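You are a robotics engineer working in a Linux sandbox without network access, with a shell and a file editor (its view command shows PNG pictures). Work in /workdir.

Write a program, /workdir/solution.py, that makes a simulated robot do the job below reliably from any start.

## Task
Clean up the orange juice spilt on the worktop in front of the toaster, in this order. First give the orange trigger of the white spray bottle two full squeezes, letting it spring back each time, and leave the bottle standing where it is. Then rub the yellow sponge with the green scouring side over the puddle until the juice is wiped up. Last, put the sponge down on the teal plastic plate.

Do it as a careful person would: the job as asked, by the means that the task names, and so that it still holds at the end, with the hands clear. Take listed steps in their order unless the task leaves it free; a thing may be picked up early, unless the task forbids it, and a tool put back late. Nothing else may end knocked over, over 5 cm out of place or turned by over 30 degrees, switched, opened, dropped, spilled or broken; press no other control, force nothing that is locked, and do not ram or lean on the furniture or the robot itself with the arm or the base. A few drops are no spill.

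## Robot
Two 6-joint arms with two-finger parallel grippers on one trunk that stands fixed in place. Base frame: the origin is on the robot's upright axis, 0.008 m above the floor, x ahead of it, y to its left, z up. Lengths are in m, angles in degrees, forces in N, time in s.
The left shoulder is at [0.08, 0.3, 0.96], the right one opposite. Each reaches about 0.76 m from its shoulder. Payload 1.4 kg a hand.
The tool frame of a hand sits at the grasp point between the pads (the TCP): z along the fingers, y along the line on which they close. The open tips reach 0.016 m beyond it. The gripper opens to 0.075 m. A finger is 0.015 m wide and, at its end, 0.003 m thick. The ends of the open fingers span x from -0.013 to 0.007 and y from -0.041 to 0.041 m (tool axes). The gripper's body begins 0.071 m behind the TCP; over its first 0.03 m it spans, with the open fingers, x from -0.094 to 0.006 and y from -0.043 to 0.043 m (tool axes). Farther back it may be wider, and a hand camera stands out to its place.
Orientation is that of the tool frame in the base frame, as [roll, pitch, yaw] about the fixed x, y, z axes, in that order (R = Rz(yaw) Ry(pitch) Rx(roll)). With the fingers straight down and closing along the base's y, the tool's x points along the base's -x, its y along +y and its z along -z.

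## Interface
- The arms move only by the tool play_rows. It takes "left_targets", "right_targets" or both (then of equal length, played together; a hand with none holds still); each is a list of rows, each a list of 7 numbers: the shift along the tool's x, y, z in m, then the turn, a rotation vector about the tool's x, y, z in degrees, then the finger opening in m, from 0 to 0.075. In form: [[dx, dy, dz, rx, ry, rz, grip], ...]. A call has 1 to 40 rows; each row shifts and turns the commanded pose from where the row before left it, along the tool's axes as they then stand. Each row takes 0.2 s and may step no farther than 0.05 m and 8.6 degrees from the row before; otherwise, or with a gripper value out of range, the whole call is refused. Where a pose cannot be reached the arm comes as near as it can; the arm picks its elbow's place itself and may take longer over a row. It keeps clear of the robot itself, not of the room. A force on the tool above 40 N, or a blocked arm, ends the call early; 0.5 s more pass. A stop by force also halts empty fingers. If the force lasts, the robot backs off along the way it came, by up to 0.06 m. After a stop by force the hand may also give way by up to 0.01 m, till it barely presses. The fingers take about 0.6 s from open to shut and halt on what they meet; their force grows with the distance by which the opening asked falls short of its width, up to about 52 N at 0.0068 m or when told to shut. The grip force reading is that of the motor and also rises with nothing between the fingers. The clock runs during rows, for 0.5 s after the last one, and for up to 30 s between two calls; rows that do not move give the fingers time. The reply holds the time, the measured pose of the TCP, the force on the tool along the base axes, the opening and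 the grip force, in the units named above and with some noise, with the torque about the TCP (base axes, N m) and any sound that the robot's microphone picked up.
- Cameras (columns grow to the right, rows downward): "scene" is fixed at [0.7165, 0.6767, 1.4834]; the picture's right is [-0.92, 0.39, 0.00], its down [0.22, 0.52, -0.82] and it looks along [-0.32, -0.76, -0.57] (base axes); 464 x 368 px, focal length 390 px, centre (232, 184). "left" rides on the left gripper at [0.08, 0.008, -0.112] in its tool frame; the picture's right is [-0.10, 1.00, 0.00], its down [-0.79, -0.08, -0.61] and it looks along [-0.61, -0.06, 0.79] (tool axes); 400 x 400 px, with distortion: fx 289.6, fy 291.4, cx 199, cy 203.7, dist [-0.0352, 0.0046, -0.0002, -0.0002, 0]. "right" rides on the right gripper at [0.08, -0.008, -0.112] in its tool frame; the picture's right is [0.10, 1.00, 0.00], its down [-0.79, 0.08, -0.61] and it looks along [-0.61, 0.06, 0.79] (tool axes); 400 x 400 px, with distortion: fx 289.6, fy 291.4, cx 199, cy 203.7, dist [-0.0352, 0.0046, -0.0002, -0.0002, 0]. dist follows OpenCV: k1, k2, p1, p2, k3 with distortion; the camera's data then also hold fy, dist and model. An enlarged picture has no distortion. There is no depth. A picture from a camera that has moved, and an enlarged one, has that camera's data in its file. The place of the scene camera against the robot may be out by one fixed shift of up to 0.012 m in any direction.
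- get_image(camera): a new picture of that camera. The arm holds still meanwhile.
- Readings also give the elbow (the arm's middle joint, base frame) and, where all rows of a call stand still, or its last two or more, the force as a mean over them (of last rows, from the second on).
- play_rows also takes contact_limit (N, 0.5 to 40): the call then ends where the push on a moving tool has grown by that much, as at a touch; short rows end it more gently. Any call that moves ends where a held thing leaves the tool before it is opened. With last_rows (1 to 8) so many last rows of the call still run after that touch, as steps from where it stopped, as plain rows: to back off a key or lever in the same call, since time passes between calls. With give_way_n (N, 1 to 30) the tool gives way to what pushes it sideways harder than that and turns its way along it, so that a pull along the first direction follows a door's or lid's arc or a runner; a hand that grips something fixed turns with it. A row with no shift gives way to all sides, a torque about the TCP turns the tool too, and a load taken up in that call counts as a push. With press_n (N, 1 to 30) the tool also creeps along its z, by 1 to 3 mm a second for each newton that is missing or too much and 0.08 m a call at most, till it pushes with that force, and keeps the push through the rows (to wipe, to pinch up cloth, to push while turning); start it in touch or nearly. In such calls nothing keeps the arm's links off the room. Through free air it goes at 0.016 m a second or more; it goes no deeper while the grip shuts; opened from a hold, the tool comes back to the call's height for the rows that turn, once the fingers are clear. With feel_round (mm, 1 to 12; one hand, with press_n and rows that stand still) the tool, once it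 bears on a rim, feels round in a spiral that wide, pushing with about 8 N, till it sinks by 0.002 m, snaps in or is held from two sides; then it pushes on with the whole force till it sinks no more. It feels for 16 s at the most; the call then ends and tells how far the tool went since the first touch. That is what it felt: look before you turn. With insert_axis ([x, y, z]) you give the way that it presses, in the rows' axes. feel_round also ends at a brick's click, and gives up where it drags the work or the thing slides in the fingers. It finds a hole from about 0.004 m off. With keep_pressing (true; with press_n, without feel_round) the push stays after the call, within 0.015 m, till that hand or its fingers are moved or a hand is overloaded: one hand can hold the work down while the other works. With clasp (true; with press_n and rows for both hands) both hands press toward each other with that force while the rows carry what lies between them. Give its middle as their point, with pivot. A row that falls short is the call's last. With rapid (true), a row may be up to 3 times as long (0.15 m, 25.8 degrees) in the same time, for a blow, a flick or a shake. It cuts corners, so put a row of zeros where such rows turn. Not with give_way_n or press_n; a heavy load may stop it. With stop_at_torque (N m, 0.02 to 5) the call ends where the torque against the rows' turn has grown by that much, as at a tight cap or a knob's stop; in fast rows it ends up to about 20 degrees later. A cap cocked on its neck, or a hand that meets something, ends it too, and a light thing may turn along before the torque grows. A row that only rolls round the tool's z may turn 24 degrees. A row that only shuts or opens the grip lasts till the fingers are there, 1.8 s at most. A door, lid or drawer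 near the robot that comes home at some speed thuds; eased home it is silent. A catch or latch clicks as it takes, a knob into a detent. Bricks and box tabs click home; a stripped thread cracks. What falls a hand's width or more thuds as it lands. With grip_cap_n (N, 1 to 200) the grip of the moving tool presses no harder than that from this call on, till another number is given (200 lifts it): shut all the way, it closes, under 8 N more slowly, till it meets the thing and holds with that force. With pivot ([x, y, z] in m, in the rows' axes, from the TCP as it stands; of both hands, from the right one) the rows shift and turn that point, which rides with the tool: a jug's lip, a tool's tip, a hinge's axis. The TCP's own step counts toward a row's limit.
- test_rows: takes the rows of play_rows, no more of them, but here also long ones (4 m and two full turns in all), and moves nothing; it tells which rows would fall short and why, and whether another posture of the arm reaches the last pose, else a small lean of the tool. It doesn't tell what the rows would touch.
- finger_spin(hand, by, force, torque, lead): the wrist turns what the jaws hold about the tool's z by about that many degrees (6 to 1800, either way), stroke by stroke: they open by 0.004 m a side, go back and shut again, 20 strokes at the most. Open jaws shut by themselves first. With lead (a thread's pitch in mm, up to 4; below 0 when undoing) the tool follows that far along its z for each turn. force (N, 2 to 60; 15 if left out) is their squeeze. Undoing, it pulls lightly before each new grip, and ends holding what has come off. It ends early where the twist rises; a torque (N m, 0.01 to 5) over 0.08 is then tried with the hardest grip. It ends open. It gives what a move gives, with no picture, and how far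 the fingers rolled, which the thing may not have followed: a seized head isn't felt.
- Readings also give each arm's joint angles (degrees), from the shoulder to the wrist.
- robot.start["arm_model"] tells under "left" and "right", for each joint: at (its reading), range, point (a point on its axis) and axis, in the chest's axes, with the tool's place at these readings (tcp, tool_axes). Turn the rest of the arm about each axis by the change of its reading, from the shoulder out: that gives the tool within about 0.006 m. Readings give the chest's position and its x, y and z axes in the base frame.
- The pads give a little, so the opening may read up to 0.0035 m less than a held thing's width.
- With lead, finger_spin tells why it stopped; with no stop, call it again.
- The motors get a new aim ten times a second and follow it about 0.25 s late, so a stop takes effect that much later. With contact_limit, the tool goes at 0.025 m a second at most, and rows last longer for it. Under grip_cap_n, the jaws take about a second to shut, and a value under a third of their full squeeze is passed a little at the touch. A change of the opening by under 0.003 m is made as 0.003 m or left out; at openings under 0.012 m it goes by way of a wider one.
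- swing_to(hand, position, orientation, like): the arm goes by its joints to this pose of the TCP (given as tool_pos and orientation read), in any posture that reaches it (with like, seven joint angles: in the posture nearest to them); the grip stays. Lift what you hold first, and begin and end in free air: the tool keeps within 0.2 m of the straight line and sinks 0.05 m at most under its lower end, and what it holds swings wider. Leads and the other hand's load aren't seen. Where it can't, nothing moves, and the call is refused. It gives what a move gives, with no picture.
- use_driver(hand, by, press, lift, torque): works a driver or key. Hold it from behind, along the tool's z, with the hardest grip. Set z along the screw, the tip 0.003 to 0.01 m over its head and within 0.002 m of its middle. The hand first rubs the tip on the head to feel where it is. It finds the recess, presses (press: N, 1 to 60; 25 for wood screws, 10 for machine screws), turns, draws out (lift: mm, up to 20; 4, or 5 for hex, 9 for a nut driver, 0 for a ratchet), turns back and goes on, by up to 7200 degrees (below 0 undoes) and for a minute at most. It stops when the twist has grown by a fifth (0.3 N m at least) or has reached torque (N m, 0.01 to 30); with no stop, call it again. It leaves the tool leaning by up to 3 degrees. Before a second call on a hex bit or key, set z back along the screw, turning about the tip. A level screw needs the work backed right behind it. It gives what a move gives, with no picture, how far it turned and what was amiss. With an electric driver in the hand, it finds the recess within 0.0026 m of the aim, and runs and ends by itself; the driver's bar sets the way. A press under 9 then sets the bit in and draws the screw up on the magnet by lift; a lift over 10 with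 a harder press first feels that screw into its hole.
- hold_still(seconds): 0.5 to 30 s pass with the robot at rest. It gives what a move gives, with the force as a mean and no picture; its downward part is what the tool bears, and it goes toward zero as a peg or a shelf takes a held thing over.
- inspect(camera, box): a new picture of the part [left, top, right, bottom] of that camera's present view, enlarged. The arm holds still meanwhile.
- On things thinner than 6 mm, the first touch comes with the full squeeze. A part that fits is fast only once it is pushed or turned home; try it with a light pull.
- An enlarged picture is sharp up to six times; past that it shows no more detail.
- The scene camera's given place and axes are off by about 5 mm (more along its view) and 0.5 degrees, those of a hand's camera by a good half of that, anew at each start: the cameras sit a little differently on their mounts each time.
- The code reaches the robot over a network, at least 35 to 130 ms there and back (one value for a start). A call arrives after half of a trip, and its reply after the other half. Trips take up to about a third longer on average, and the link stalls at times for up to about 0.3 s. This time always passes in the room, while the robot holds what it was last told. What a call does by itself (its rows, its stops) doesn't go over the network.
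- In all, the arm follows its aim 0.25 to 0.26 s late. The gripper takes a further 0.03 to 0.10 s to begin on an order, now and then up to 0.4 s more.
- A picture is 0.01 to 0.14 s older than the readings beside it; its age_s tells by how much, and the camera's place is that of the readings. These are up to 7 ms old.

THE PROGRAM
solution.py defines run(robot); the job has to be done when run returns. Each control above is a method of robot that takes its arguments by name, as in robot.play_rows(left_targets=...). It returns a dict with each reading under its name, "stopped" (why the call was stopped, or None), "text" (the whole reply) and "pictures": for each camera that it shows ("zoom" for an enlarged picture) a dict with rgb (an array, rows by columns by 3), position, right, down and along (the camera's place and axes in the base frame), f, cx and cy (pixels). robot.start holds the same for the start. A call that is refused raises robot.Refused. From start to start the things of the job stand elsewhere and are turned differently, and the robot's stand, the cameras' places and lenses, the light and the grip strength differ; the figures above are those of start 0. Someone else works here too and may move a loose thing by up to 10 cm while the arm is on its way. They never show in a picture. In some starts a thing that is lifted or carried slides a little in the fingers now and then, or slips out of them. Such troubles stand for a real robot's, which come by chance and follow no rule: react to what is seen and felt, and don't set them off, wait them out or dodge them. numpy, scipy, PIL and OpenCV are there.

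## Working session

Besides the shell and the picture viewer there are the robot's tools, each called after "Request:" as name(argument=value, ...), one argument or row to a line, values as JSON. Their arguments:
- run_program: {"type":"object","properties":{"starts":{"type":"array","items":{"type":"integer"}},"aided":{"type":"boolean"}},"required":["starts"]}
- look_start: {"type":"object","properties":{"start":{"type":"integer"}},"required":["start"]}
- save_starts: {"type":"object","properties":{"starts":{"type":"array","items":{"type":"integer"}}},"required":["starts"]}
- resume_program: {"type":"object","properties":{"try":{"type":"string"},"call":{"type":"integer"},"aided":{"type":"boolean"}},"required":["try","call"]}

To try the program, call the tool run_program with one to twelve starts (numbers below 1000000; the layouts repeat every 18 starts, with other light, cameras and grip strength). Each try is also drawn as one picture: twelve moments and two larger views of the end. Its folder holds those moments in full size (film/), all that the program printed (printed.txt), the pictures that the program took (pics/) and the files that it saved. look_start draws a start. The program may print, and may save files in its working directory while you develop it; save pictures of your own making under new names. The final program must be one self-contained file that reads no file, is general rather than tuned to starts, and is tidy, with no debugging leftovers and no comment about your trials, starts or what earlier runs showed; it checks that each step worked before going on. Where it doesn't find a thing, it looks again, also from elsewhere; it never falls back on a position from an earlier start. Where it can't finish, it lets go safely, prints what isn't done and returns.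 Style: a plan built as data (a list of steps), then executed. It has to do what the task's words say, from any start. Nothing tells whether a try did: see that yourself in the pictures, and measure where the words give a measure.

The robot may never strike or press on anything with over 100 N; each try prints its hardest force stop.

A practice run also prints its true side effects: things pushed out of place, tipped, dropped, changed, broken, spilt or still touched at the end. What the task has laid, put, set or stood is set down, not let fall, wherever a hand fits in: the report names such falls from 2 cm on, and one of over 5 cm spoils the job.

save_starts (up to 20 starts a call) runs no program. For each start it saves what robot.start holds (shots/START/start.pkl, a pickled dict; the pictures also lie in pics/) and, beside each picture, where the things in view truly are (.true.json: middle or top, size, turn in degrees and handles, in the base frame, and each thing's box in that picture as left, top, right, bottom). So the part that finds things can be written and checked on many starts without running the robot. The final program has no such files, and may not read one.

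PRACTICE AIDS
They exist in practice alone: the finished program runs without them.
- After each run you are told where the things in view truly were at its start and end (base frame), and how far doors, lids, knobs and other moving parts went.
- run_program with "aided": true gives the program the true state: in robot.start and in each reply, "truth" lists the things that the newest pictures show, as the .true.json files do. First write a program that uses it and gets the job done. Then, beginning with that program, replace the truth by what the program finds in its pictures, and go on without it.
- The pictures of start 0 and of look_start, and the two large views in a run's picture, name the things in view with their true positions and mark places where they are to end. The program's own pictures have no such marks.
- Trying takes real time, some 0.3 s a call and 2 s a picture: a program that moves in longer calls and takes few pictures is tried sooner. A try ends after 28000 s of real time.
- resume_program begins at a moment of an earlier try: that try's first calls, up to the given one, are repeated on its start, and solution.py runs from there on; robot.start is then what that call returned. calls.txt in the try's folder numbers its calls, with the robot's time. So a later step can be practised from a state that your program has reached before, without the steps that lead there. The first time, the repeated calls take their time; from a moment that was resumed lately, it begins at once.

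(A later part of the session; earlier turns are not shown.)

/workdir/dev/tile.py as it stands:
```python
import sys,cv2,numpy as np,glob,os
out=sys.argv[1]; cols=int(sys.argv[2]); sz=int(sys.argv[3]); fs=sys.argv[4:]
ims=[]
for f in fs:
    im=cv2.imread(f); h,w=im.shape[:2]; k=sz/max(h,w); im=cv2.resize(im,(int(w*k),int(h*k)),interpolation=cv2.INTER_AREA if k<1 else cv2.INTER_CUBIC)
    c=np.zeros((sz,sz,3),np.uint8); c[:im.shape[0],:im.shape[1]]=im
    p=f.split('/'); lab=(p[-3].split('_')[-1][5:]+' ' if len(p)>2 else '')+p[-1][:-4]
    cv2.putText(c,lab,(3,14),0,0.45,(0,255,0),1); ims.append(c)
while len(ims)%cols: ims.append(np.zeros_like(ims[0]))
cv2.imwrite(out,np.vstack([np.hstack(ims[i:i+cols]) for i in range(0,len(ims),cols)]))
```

Request:
run_program(
  starts=[312,313,314,315,316,317,9000,90001,540003,720005,123456,360015],
)

```text
start 312: the program ran to its end; ended at 130 s after 88 calls; force stops 0; side effects: none; picture: runs/031_start312/film.png
truly, at the start (base frame, m): second spray bottle trigger middle [0.561, -0.281, 1.133], turned to -0.0 degrees (shut 0.0, open 20.0); sponge middle [0.549, 0.017, 0.925]; plastic plate middle [0.525, 0.276, 0.919], turned 140.0 degrees; spray bottle middle [0.536, -0.308, 1.043], turned -131.0 degrees; egg cup middle [0.683, -0.383, 0.936], turned -91.0 degrees; pot cupboard right door middle [0.368, -0.292, 0.481], turned to 19.3 degrees (shut 0.0, open 105.0); pot cupboard left door middle [0.389, 0.143, 0.481], turned to 15.7 degrees (shut 0.0, open 105.0)
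truly, at the end (base frame, m): second spray bottle trigger middle [0.565, -0.276, 1.134], turned to -0.0 degrees (shut 0.0, open 20.0); sponge middle [0.524, 0.275, 0.934]; plastic plate middle [0.525, 0.276, 0.919], turned 140.0 degrees; spray bottle middle [0.541, -0.304, 1.043], turned -131.0 degrees; egg cup middle [0.683, -0.383, 0.936], turned -91.0 degrees
truly, parts that move: second spray bottle trigger turns from 0 (shut) to 20 (open) degrees: -0 at the start, -0 to 20 on the way, -0 at the end; pot cupboard right door turns from 0 (shut) to 105 (open) degrees: 19.3 at the start, 19.3 to 19.3 on the way, 19.3 at the end; pot cupboard left door turns from 0 (shut) to 105 (open) degrees: 15.7 at the start, 15.7 to 15.7 on the way, 15.7 at the end; right browning slider slides from 0 (shut) to 54 (open) mm: 27 at the start, 27 to 27 on the way, 27 at the end; right toaster lever slides from 0 (shut) to 68 (open) mm: -0 at the start, -0 to -0 on the way, -0 at the end; left browning slider slides from 0 (shut) to 54 (open) mm: 27 at the start, 27 to 27 on the way, 27 at the end; left toaster lever slides from 0 (shut) to 68 (open) mm: -0 at the start, -0 to -0 on the way, -0 at the end; timer clear key slides from 0 (shut) to 2 (open) mm: -0 at the start, -0 to -0 on the way, -0 at the end
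Done: sprayed twice, wiped up the juice and put the sponge on the plate.

start 313: the program ran to its end; ended at 115 s after 84 calls; force stops 0; side effects: none; picture: runs/031_start313/film.png
truly, at the start (base frame, m): second spray bottle trigger middle [0.631, -0.203, 1.145], turned to -0.0 degrees (shut 0.0, open 20.0); sponge middle [0.521, 0.062, 0.936]; plastic plate middle [0.563, 0.252, 0.931], turned 67.0 degrees; spray bottle middle [0.61, -0.233, 1.055], turned -125.0 degrees; egg cup middle [0.764, -0.291, 0.947], turned -85.0 degrees; pot cupboard right door middle [0.507, -0.221, 0.492], turned to 0.0 degrees (shut 0.0, open 105.0); pot cupboard left door middle [0.468, 0.198, 0.492], turned to 0.0 degrees (shut 0.0, open 105.0)
truly, at the end (base frame, m): second spray bottle trigger middle [0.632, -0.201, 1.145], turned to -0.0 degrees (shut 0.0, open 20.0); sponge middle [0.558, 0.256, 0.945]; plastic plate middle [0.563, 0.252, 0.931], turned 67.0 degrees; spray bottle middle [0.611, -0.231, 1.055], turned -125.0 degrees
truly, parts that move: second spray bottle trigger turns from 0 (shut) to 20 (open) degrees: -0 at the start, -0 to 20 on the way, -0 at the end; pot cupboard right door turns from 0 (shut) to 105 (open) degrees: 0 at the start, 0 to 0 on the way, 0 at the end; pot cupboard left door turns from 0 (shut) to 105 (open) degrees: 0 at the start, 0 to 0 on the way, 0 at the end; right browning slider slides from 0 (shut) to 54 (open) mm: 27 at the start, 27 to 27 on the way, 27 at the end; right cancel key slides from 0 (shut) to 2 (open) mm: -0 at the start, -0 to -0 on the way, -0 at the end; right toaster lever slides from 0 (shut) to 68 (open) mm: -0 at the start, -0 to -0 on the way, -0 at the end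; left browning slider slides from 0 (shut) to 54 (open) mm: 27 at the start, 27 to 27 on the way, 27 at the end; left cancel key slides from 0 (shut) to 2 (open) mm: -0 at the start, -0 to -0 on the way, -0 at the end
Done: sprayed twice, wiped up the juice and put the sponge on the plate.

start 314: the program ran to its end; ended at 139 s after 87 calls; force stops 0; side effects: none; picture: runs/031_start314/film.png
truly, at the start (base frame, m): second spray bottle trigger middle [0.6, 0.168, 1.132], turned to -0.0 degrees (shut 0.0, open 20.0); sponge middle [0.451, 0.448, 0.923]; plastic plate middle [0.295, 0.566, 0.917], turned -97.0 degrees; left browning slider middle [0.549, 0.495, 0.95], slid to 0.027 (shut 0.0, open 0.054); left cancel key middle [0.576, 0.517, 1.101], slid to -0.0 (shut 0.0, open 0.002); left toaster lever middle [0.626, 0.558, 1.038], slid to -0.0 (shut 0.0, open 0.068); smart display middle [0.519, 0.748, 0.967], turned -47.0 degrees; right browning slider middle [0.634, 0.391, 0.95], slid to 0.027 (shut 0.0, open 0.054); timer clear key middle [0.554, 0.74, 1.007], slid to -0.0 (shut 0.0, open 0.002); timer start key middle [0.534, 0.762, 1.007], slid to -0.0 (shut 0.0, open 0.002); add thirty seconds key middle [0.513, 0.784, 1.007], slid to -0.0 (shut 0.0, open 0.002)
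truly, at the end (base frame, m): second spray bottle trigger middle [0.599, 0.173, 1.132], turned to -0.0 degrees (shut 0.0, open 20.0); sponge middle [0.294, 0.564, 0.932]; plastic plate middle [0.297, 0.568, 0.917], turned -97.0 degrees
truly, parts that move: second spray bottle trigger turns from 0 (shut) to 20 (open) degrees: -0 at the start, -0 to 20 on the way, -0 at the end; left browning slider slides from 0 (shut) to 54 (open) mm: 27 at the start, 27 to 27 on the way, 27 at the end; left cancel key slides from 0 (shut) to 2 (open) mm: -0 at the start, -0 to -0 on the way, -0 at the end; left toaster lever slides from 0 (shut) to 68 (open) mm: -0 at the start, -0 to -0 on the way, -0 at the end; right browning slider slides from 0 (shut) to 54 (open) mm: 27 at the start, 27 to 27 on the way, 27 at the end; timer clear key slides from 0 (shut) to 2 (open) mm: -0 at the start, -0 to -0 on the way, -0 at the end; timer start key slides from 0 (shut) to 2 (open) mm: -0 at the start, -0 to -0 on the way, -0 at the end; add thirty seconds key slides from 0 (shut) to 2 (open) mm: -0 at the start, -0 to -0 on the way, -0 at the end
Done: sprayed twice, wiped up the juice and put the sponge on the plate.

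start 315: the program ran to its end; ended at 141 s after 93 calls; force stops 0; side effects: none; picture: runs/031_start315/film.png
truly, at the start (base frame, m): second spray bottle trigger middle [0.613, -0.258, 1.131], turned to -0.0 degrees (shut 0.0, open 20.0); sponge middle [0.679, 0.055, 0.922]; plastic plate middle [0.542, 0.284, 0.917], turned -13.0 degrees; spray bottle middle [0.589, -0.285, 1.041], turned -131.0 degrees; egg cup middle [0.736, -0.361, 0.934], turned -91.0 degrees; pot cupboard right door middle [0.488, -0.261, 0.478], turned to 0.0 degrees (shut 0.0, open 105.0)
truly, at the end (base frame, m): second spray bottle trigger middle [0.615, -0.255, 1.131], turned to -0.0 degrees (shut 0.0, open 20.0); sponge middle [0.541, 0.288, 0.931]; plastic plate middle [0.542, 0.284, 0.917], turned -13.0 degrees; spray bottle middle [0.59, -0.283, 1.041], turned -132.0 degrees
truly, parts that move: second spray bottle trigger turns from 0 (shut) to 20 (open) degrees: -0 at the start, -0 to 20 on the way, -0 at the end; pot cupboard right door turns from 0 (shut) to 105 (open) degrees: 0 at the start, 0 to 0 on the way, 0 at the end; right toaster lever slides from 0 (shut) to 68 (open) mm: -0 at the start, -0 to -0 on the way, -0 at the end; left toaster lever slides from 0 (shut) to 68 (open) mm: -0 at the start, -0 to -0 on the way, -0 at the end; left browning slider slides from 0 (shut) to 54 (open) mm: 27 at the start, 27 to 27 on the way, 27 at the end; right browning slider slides from 0 (shut) to 54 (open) mm: 27 at the start, 27 to 27 on the way, 27 at the end
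Done: sprayed twice, wiped up the juice and put the sponge on the plate.

start 316: the program ran to its end; ended at 124 s after 90 calls; force stops 0; side effects: none; picture: runs/031_start316/film.png
truly, at the start (base frame, m): second spray bottle trigger middle [0.586, -0.294, 1.127], turned to -0.0 degrees (shut 0.0, open 20.0); sponge middle [0.58, 0.032, 0.918]; plastic plate middle [0.568, 0.284, 0.913], turned -41.0 degrees; spray bottle middle [0.563, -0.322, 1.037], turned -130.0 degrees; egg cup middle [0.711, -0.394, 0.929], turned -90.0 degrees; pot cupboard right door middle [0.461, -0.301, 0.474], turned to 0.0 degrees (shut 0.0, open 105.0)
truly, at the end (base frame, m): second spray bottle trigger middle [0.587, -0.291, 1.127], turned to -0.0 degrees (shut 0.0, open 20.0); sponge middle [0.566, 0.288, 0.927]; plastic plate middle [0.568, 0.284, 0.913], turned -41.0 degrees; spray bottle middle [0.564, -0.319, 1.037], turned -130.0 degrees; egg cup middle [0.711, -0.394, 0.929], turned -90.0 degrees
truly, parts that move: second spray bottle trigger turns from 0 (shut) to 20 (open) degrees: -0 at the start, -0 to 20 on the way, -0 at the end; pot cupboard right door turns from 0 (shut) to 105 (open) degrees: 0 at the start, 0 to 0 on the way, 0 at the end; right toaster lever slides from 0 (shut) to 68 (open) mm: -0 at the start, -0 to -0 on the way, -0 at the end; left toaster lever slides from 0 (shut) to 68 (open) mm: -0 at the start, -0 to -0 on the way, -0 at the end; left browning slider slides from 0 (shut) to 54 (open) mm: 27 at the start, 27 to 27 on the way, 27 at the end; right browning slider slides from 0 (shut) to 54 (open) mm: 27 at the start, 27 to 27 on the way, 27 at the end
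Done: sprayed twice, wiped up the juice and put the sponge on the plate.

start 317: the program ran to its end; ended at 124 s after 93 calls; force stops 0; side effects: none; picture: runs/031_start317/film.png
truly, at the start (base frame, m): second spray bottle trigger middle [0.495, -0.266, 1.143], turned to -0.0 degrees (shut 0.0, open 20.0); sponge middle [0.441, 0.036, 0.934]; plastic plate middle [0.533, 0.208, 0.929], turned 101.0 degrees; spray bottle middle [0.471, -0.293, 1.053], turned -132.0 degrees; egg cup middle [0.616, -0.37, 0.946], turned -92.0 degrees
truly, at the end (base frame, m): second spray bottle trigger middle [0.494, -0.261, 1.143], turned to -0.0 degrees (shut 0.0, open 20.0); sponge middle [0.53, 0.21, 0.944]; plastic plate middle [0.535, 0.208, 0.929], turned 101.0 degrees; spray bottle middle [0.471, -0.289, 1.053], turned -129.0 degrees; egg cup middle [0.616, -0.37, 0.946], turned -92.0 degrees; right browning slider middle [0.668, -0.121, 0.962], slid to 0.027 (shut 0.0, open 0.054)
truly, parts that move: second spray bottle trigger turns from 0 (shut) to 20 (open) degrees: -0 at the start, -0 to 20 on the way, -0 at the end; right browning slider slides from 0 (shut) to 54 (open) mm: 27 at the start, 27 to 27 on the way, 27 at the end; left browning slider slides from 0 (shut) to 54 (open) mm: 27 at the start, 27 to 27 on the way, 27 at the end; right toaster lever slides from 0 (shut) to 68 (open) mm: -0 at the start, -0 to -0 on the way, -0 at the end; left toaster lever slides from 0 (shut) to 68 (open) mm: -0 at the start, -0 to -0 on the way, -0 at the end; timer clear key slides from 0 (shut) to 2 (open) mm: -0 at the start, -0 to -0 on the way, -0 at the end; timer start key slides from 0 (shut) to 2 (open) mm: -0 at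 the start, -0 to -0 on the way, -0 at the end; add thirty seconds key slides from 0 (shut) to 2 (open) mm: -0 at the start, -0 to -0 on the way, -0 at the end
Done: sprayed twice, wiped up the juice and put the sponge on the plate.

start 9000: the program ran to its end; ended at 126 s after 87 calls; force stops 0; side effects: none; picture: runs/031_start9000/film.png
truly, at the start (base frame, m): second spray bottle trigger middle [0.552, -0.285, 1.127], turned to -0.0 degrees (shut 0.0, open 20.0); sponge middle [0.433, -0.009, 0.918]; plastic plate middle [0.623, 0.242, 0.913], turned 7.0 degrees; spray bottle middle [0.528, -0.313, 1.037], turned -130.0 degrees; egg cup middle [0.676, -0.386, 0.929], turned -90.0 degrees; pot cupboard right door middle [0.427, -0.291, 0.474], turned to 0.0 degrees (shut 0.0, open 105.0)
truly, at the end (base frame, m): second spray bottle trigger middle [0.553, -0.283, 1.127], turned to -0.0 degrees (shut 0.0, open 20.0); sponge middle [0.621, 0.247, 0.927]; plastic plate middle [0.623, 0.242, 0.913], turned 7.0 degrees; spray bottle middle [0.529, -0.311, 1.037], turned -131.0 degrees; egg cup middle [0.676, -0.386, 0.929], turned -90.0 degrees
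truly, parts that move: second spray bottle trigger turns from 0 (shut) to 20 (open) degrees: -0 at the start, -0 to 20 on the way, -0 at the end; pot cupboard right door turns from 0 (shut) to 105 (open) degrees: 0 at the start, 0 to 0 on the way, 0 at the end; left cancel key slides from 0 (shut) to 2 (open) mm: -0 at the start, -0 to -0 on the way, -0 at the end; right toaster lever slides from 0 (shut) to 68 (open) mm: -0 at the start, -0 to -0 on the way, -0 at the end; left browning slider slides from 0 (shut) to 54 (open) mm: 27 at the start, 27 to 27 on the way, 27 at the end; left toaster lever slides from 0 (shut) to 68 (open) mm: -0 at the start, -0 to -0 on the way, -0 at the end; right browning slider slides from 0 (shut) to 54 (open) mm: 27 at the start, 27 to 27 on the way, 27 at the end; timer clear key slides from 0 (shut) to 2 (open) mm: -0 at the start, -0 to -0 on the way, -0 at the end
Done: sprayed twice, wiped up the juice and put the sponge on the plate.

start 90001: the program ran to its end; ended at 128 s after 95 calls; force stops 0; side effects: none; picture: runs/031_start90001/film.png
truly, at the start (base frame, m): second spray bottle trigger middle [0.55, -0.286, 1.145], turned to -0.0 degrees (shut 0.0, open 20.0); sponge middle [0.563, -0.001, 0.936]; plastic plate middle [0.652, 0.252, 0.931], turned 36.0 degrees; spray bottle middle [0.526, -0.313, 1.054], turned -132.0 degrees; egg cup middle [0.672, -0.39, 0.947], turned -92.0 degrees; pot cupboard right door middle [0.372, -0.291, 0.492], turned to 15.0 degrees (shut 0.0, open 105.0); pot cupboard left door middle [0.439, 0.133, 0.492], turned to 0.0 degrees (shut 0.0, open 105.0)
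truly, at the end (base frame, m): second spray bottle trigger middle [0.55, -0.282, 1.145], turned to -0.0 degrees (shut 0.0, open 20.0); sponge middle [0.654, 0.252, 0.945]; plastic plate middle [0.655, 0.252, 0.931], turned 36.0 degrees; spray bottle middle [0.526, -0.31, 1.054], turned -130.0 degrees; egg cup middle [0.672, -0.39, 0.947], turned -92.0 degrees
truly, parts that move: second spray bottle trigger turns from 0 (shut) to 20 (open) degrees: -0 at the start, -0 to 20 on the way, -0 at the end; pot cupboard right door turns from 0 (shut) to 105 (open) degrees: 15 at the start, 15 to 15 on the way, 15 at the end; pot cupboard left door turns from 0 (shut) to 105 (open) degrees: 0 at the start, 0 to 0 on the way, 0 at the end; right toaster lever slides from 0 (shut) to 68 (open) mm: -0 at the start, -0 to -0 on the way, -0 at the end; left toaster lever slides from 0 (shut) to 68 (open) mm: -0 at the start, -0 to -0 on the way, -0 at the end; left browning slider slides from 0 (shut) to 54 (open) mm: 27 at the start, 27 to 27 on the way, 27 at the end; right browning slider slides from 0 (shut) to 54 (open) mm: 27 at the start, 27 to 27 on the way, 27 at the end
Done: sprayed twice, wiped up the juice and put the sponge on the plate.

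start 540003: the program ran to its end; ended at 141 s after 101 calls; force stops 0; side effects: none; picture: runs/031_start540003/film.png
truly, at the start (base frame, m): second spray bottle trigger middle [0.573, -0.157, 1.126], turned to -0.0 degrees (shut 0.0, open 20.0); sponge middle [0.554, 0.184, 0.917]; plastic plate middle [0.545, 0.363, 0.912], turned -169.0 degrees; spray bottle middle [0.552, -0.187, 1.035], turned -125.0 degrees; egg cup middle [0.706, -0.246, 0.928], turned -85.0 degrees; pot cupboard left door middle [0.413, 0.246, 0.473], turned to 0.0 degrees (shut 0.0, open 105.0); left browning slider middle [0.716, 0.141, 0.945], slid to 0.027 (shut 0.0, open 0.054)
truly, at the end (base frame, m): second spray bottle trigger middle [0.574, -0.155, 1.126], turned to -0.0 degrees (shut 0.0, open 20.0); sponge middle [0.543, 0.359, 0.926]; plastic plate middle [0.546, 0.363, 0.912], turned -169.0 degrees; spray bottle middle [0.553, -0.185, 1.036], turned -125.0 degrees; egg cup middle [0.706, -0.246, 0.928], turned -85.0 degrees
truly, parts that move: second spray bottle trigger turns from 0 (shut) to 20 (open) degrees: -0 at the start, -0 to 20 on the way, -0 at the end; pot cupboard left door turns from 0 (shut) to 105 (open) degrees: 0 at the start, 0 to 0 on the way, 0 at the end; left browning slider slides from 0 (shut) to 54 (open) mm: 27 at the start, 27 to 27 on the way, 27 at the end; right browning slider slides from 0 (shut) to 54 (open) mm: 27 at the start, 27 to 27 on the way, 27 at the end; right toaster lever slides from 0 (shut) to 68 (open) mm: -0 at the start, -0 to -0 on the way, -0 at the end; left toaster lever slides from 0 (shut) to 68 (open) mm: -0 at the start, -0 to -0 on the way, -0 at the end; left cancel key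 slides from 0 (shut) to 2 (open) mm: -0 at the start, -0 to -0 on the way, -0 at the end
Done: sprayed twice, wiped up the juice and put the sponge on the plate.

start 720005: the program ran to its end; ended at 155 s after 101 calls; force stops 0; side effects: none; picture: runs/031_start720005/film.png
truly, at the start (base frame, m): second spray bottle trigger middle [0.55, -0.267, 1.132], turned to -0.0 degrees (shut 0.0, open 20.0); sponge middle [0.64, 0.03, 0.923]; plastic plate middle [0.608, 0.226, 0.917], turned 167.0 degrees; spray bottle middle [0.524, -0.293, 1.041], turned -135.0 degrees; egg cup middle [0.666, -0.378, 0.934], turned -95.0 degrees; pot cupboard right door middle [0.426, -0.262, 0.479], turned to 0.0 degrees (shut 0.0, open 105.0)
truly, at the end (base frame, m): second spray bottle trigger middle [0.552, -0.264, 1.132], turned to -0.0 degrees (shut 0.0, open 20.0); sponge middle [0.608, 0.227, 0.932]; plastic plate middle [0.608, 0.226, 0.917], turned 167.0 degrees; spray bottle middle [0.527, -0.29, 1.041], turned -135.0 degrees; egg cup middle [0.666, -0.378, 0.934], turned -95.0 degrees
truly, parts that move: second spray bottle trigger turns from 0 (shut) to 20 (open) degrees: -0 at the start, -0 to 20 on the way, -0 at the end; pot cupboard right door turns from 0 (shut) to 105 (open) degrees: 0 at the start, 0 to 0 on the way, 0 at the end; right browning slider slides from 0 (shut) to 54 (open) mm: 27 at the start, 27 to 27 on the way, 27 at the end; right toaster lever slides from 0 (shut) to 68 (open) mm: -0 at the start, -0 to -0 on the way, -0 at the end; left browning slider slides from 0 (shut) to 54 (open) mm: 27 at the start, 27 to 27 on the way, 27 at the end; left toaster lever slides from 0 (shut) to 68 (open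) mm: -0 at the start, -0 to -0 on the way, -0 at the end
Done: sprayed twice, wiped up the juice and put the sponge on the plate.

start 123456: the program ran to its end; ended at 135 s after 94 calls; force stops 0; side effects: none; picture: runs/031_start123456/film.png
truly, at the start (base frame, m): second spray bottle trigger middle [0.669, -0.127, 1.143], turned to -0.0 degrees (shut 0.0, open 20.0); sponge middle [0.509, 0.099, 0.934]; plastic plate middle [0.678, 0.245, 0.929], turned -163.0 degrees; spray bottle middle [0.648, -0.157, 1.053], turned -125.0 degrees; pot cupboard left door middle [0.511, 0.276, 0.49], turned to 0.0 degrees (shut 0.0, open 105.0); egg cup middle [0.802, -0.217, 0.945], turned -85.0 degrees; left browning slider middle [0.812, 0.171, 0.962], slid to 0.027 (shut 0.0, open 0.054)
truly, at the end (base frame, m): second spray bottle trigger middle [0.672, -0.125, 1.143], turned to -0.0 degrees (shut 0.0, open 20.0); sponge middle [0.682, 0.245, 0.943]; plastic plate middle [0.681, 0.245, 0.929], turned -163.0 degrees; spray bottle middle [0.65, -0.154, 1.053], turned -128.0 degrees
truly, parts that move: second spray bottle trigger turns from 0 (shut) to 20 (open) degrees: -0 at the start, -0 to 20 on the way, -0 at the end; pot cupboard left door turns from 0 (shut) to 105 (open) degrees: 0 at the start, 0 to 0 on the way, 0 at the end; left browning slider slides from 0 (shut) to 54 (open) mm: 27 at the start, 27 to 27 on the way, 27 at the end; right browning slider slides from 0 (shut) to 54 (open) mm: 27 at the start, 27 to 27 on the way, 27 at the end; right toaster lever slides from 0 (shut) to 68 (open) mm: -0 at the start, -0 to -0 on the way, -0 at the end; left cancel key slides from 0 (shut) to 2 (open) mm: -0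 at the start, -0 to -0 on the way, -0 at the end; left toaster lever slides from 0 (shut) to 68 (open) mm: -0 at the start, -0 to -0 on the way, -0 at the end
Done: sprayed twice, wiped up the juice and put the sponge on the plate.

start 360015: the program ran to its end; ended at 137 s after 94 calls; force stops 0; side effects: none; picture: runs/031_start360015/film.png
truly, at the start (base frame, m): second spray bottle trigger middle [0.542, -0.226, 1.14], turned to -0.0 degrees (shut 0.0, open 20.0); sponge middle [0.515, 0.118, 0.931]; plastic plate middle [0.493, 0.341, 0.926], turned -95.0 degrees; spray bottle middle [0.52, -0.256, 1.05], turned -126.0 degrees; egg cup middle [0.673, -0.318, 0.943], turned -86.0 degrees; pot cupboard right door middle [0.418, -0.24, 0.487], turned to 0.0 degrees (shut 0.0, open 105.0)
truly, at the end (base frame, m): second spray bottle trigger middle [0.543, -0.224, 1.14], turned to -0.0 degrees (shut 0.0, open 20.0); sponge middle [0.488, 0.344, 0.94]; plastic plate middle [0.493, 0.341, 0.926], turned -95.0 degrees; spray bottle middle [0.521, -0.253, 1.05], turned -127.0 degrees; egg cup middle [0.673, -0.318, 0.943], turned -86.0 degrees
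truly, parts that move: second spray bottle trigger turns from 0 (shut) to 20 (open) degrees: -0 at the start, -0 to 20 on the way, -0 at the end; pot cupboard right door turns from 0 (shut) to 105 (open) degrees: 0 at the start, 0 to 0 on the way, 0 at the end; left browning slider slides from 0 (shut) to 54 (open) mm: 27 at the start, 27 to 27 on the way, 27 at the end; right toaster lever slides from 0 (shut) to 68 (open) mm: -0 at the start, -0 to -0 on the way, -0 at the end; left toaster lever slides from 0 (shut) to 68 (open) mm: -0 at the start, -0 to -0 on the way, -0 at the end; right browning slider slides from 0 (shut) to 54 (open) mm: 27 at the start, 27 to 27 on the way, 27 at the end; timer start key slides from 0 (shut) to 2 (open) mm: -0 at the start, -0 to -0 on the way, -0 at the end; add thirty seconds key slides from 0 (shut) to 2 (open) mm: -0 at the start, -0 to -0 on the way, -0 at the end
Done: sprayed twice, wiped up the juice and put the sponge on the plate.
```

```bash
cd /workdir; md5sum solution.py; wc -l solution.py; cd runs; ls -d 031_*; python3 ../dev/tile.py ../dev/t2.png 4 400 $(for d in 031_*; do ls $d/film/11_*; done)
```

```text
e80ea048f53d64be905f4606cd4a5c93  solution.py
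1297 solution.py
031_start123456
031_start312
031_start313
031_start314
031_start315
031_start316
031_start317
031_start360015
031_start540003
031_start720005
031_start9000
031_start90001
```

View /workdir/dev/t2.png

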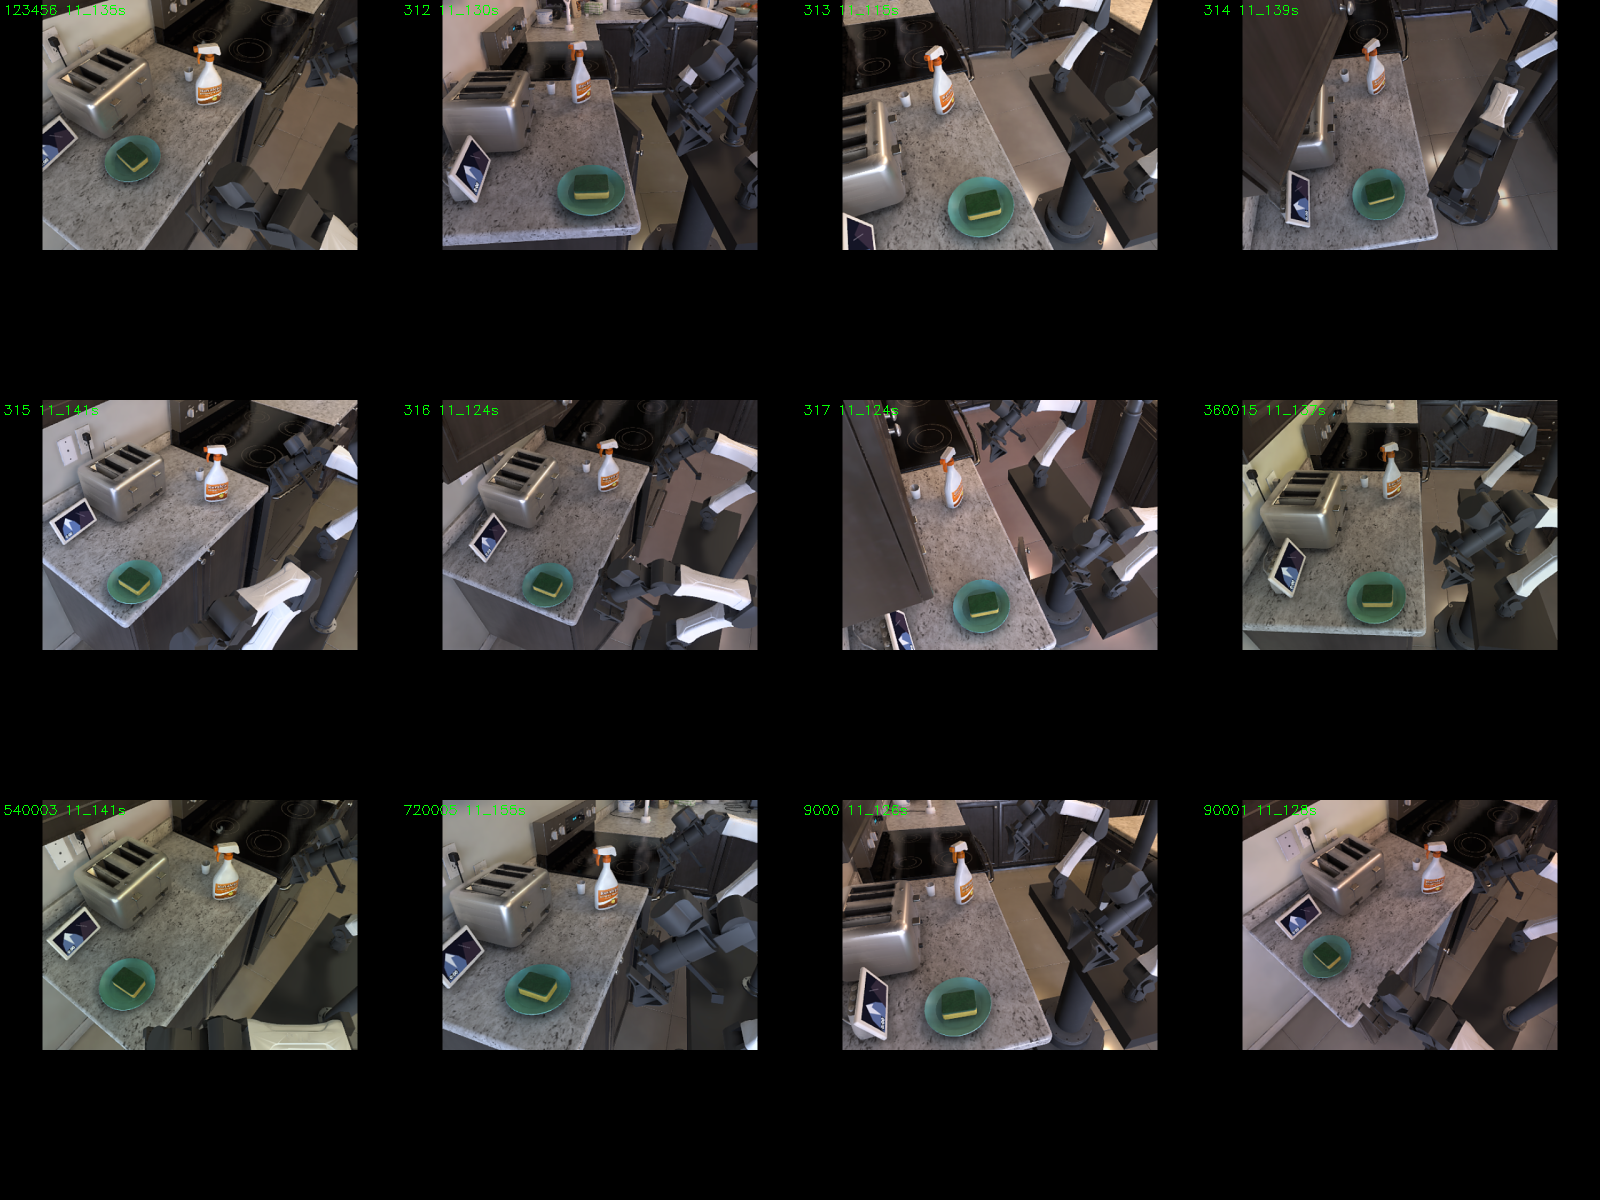

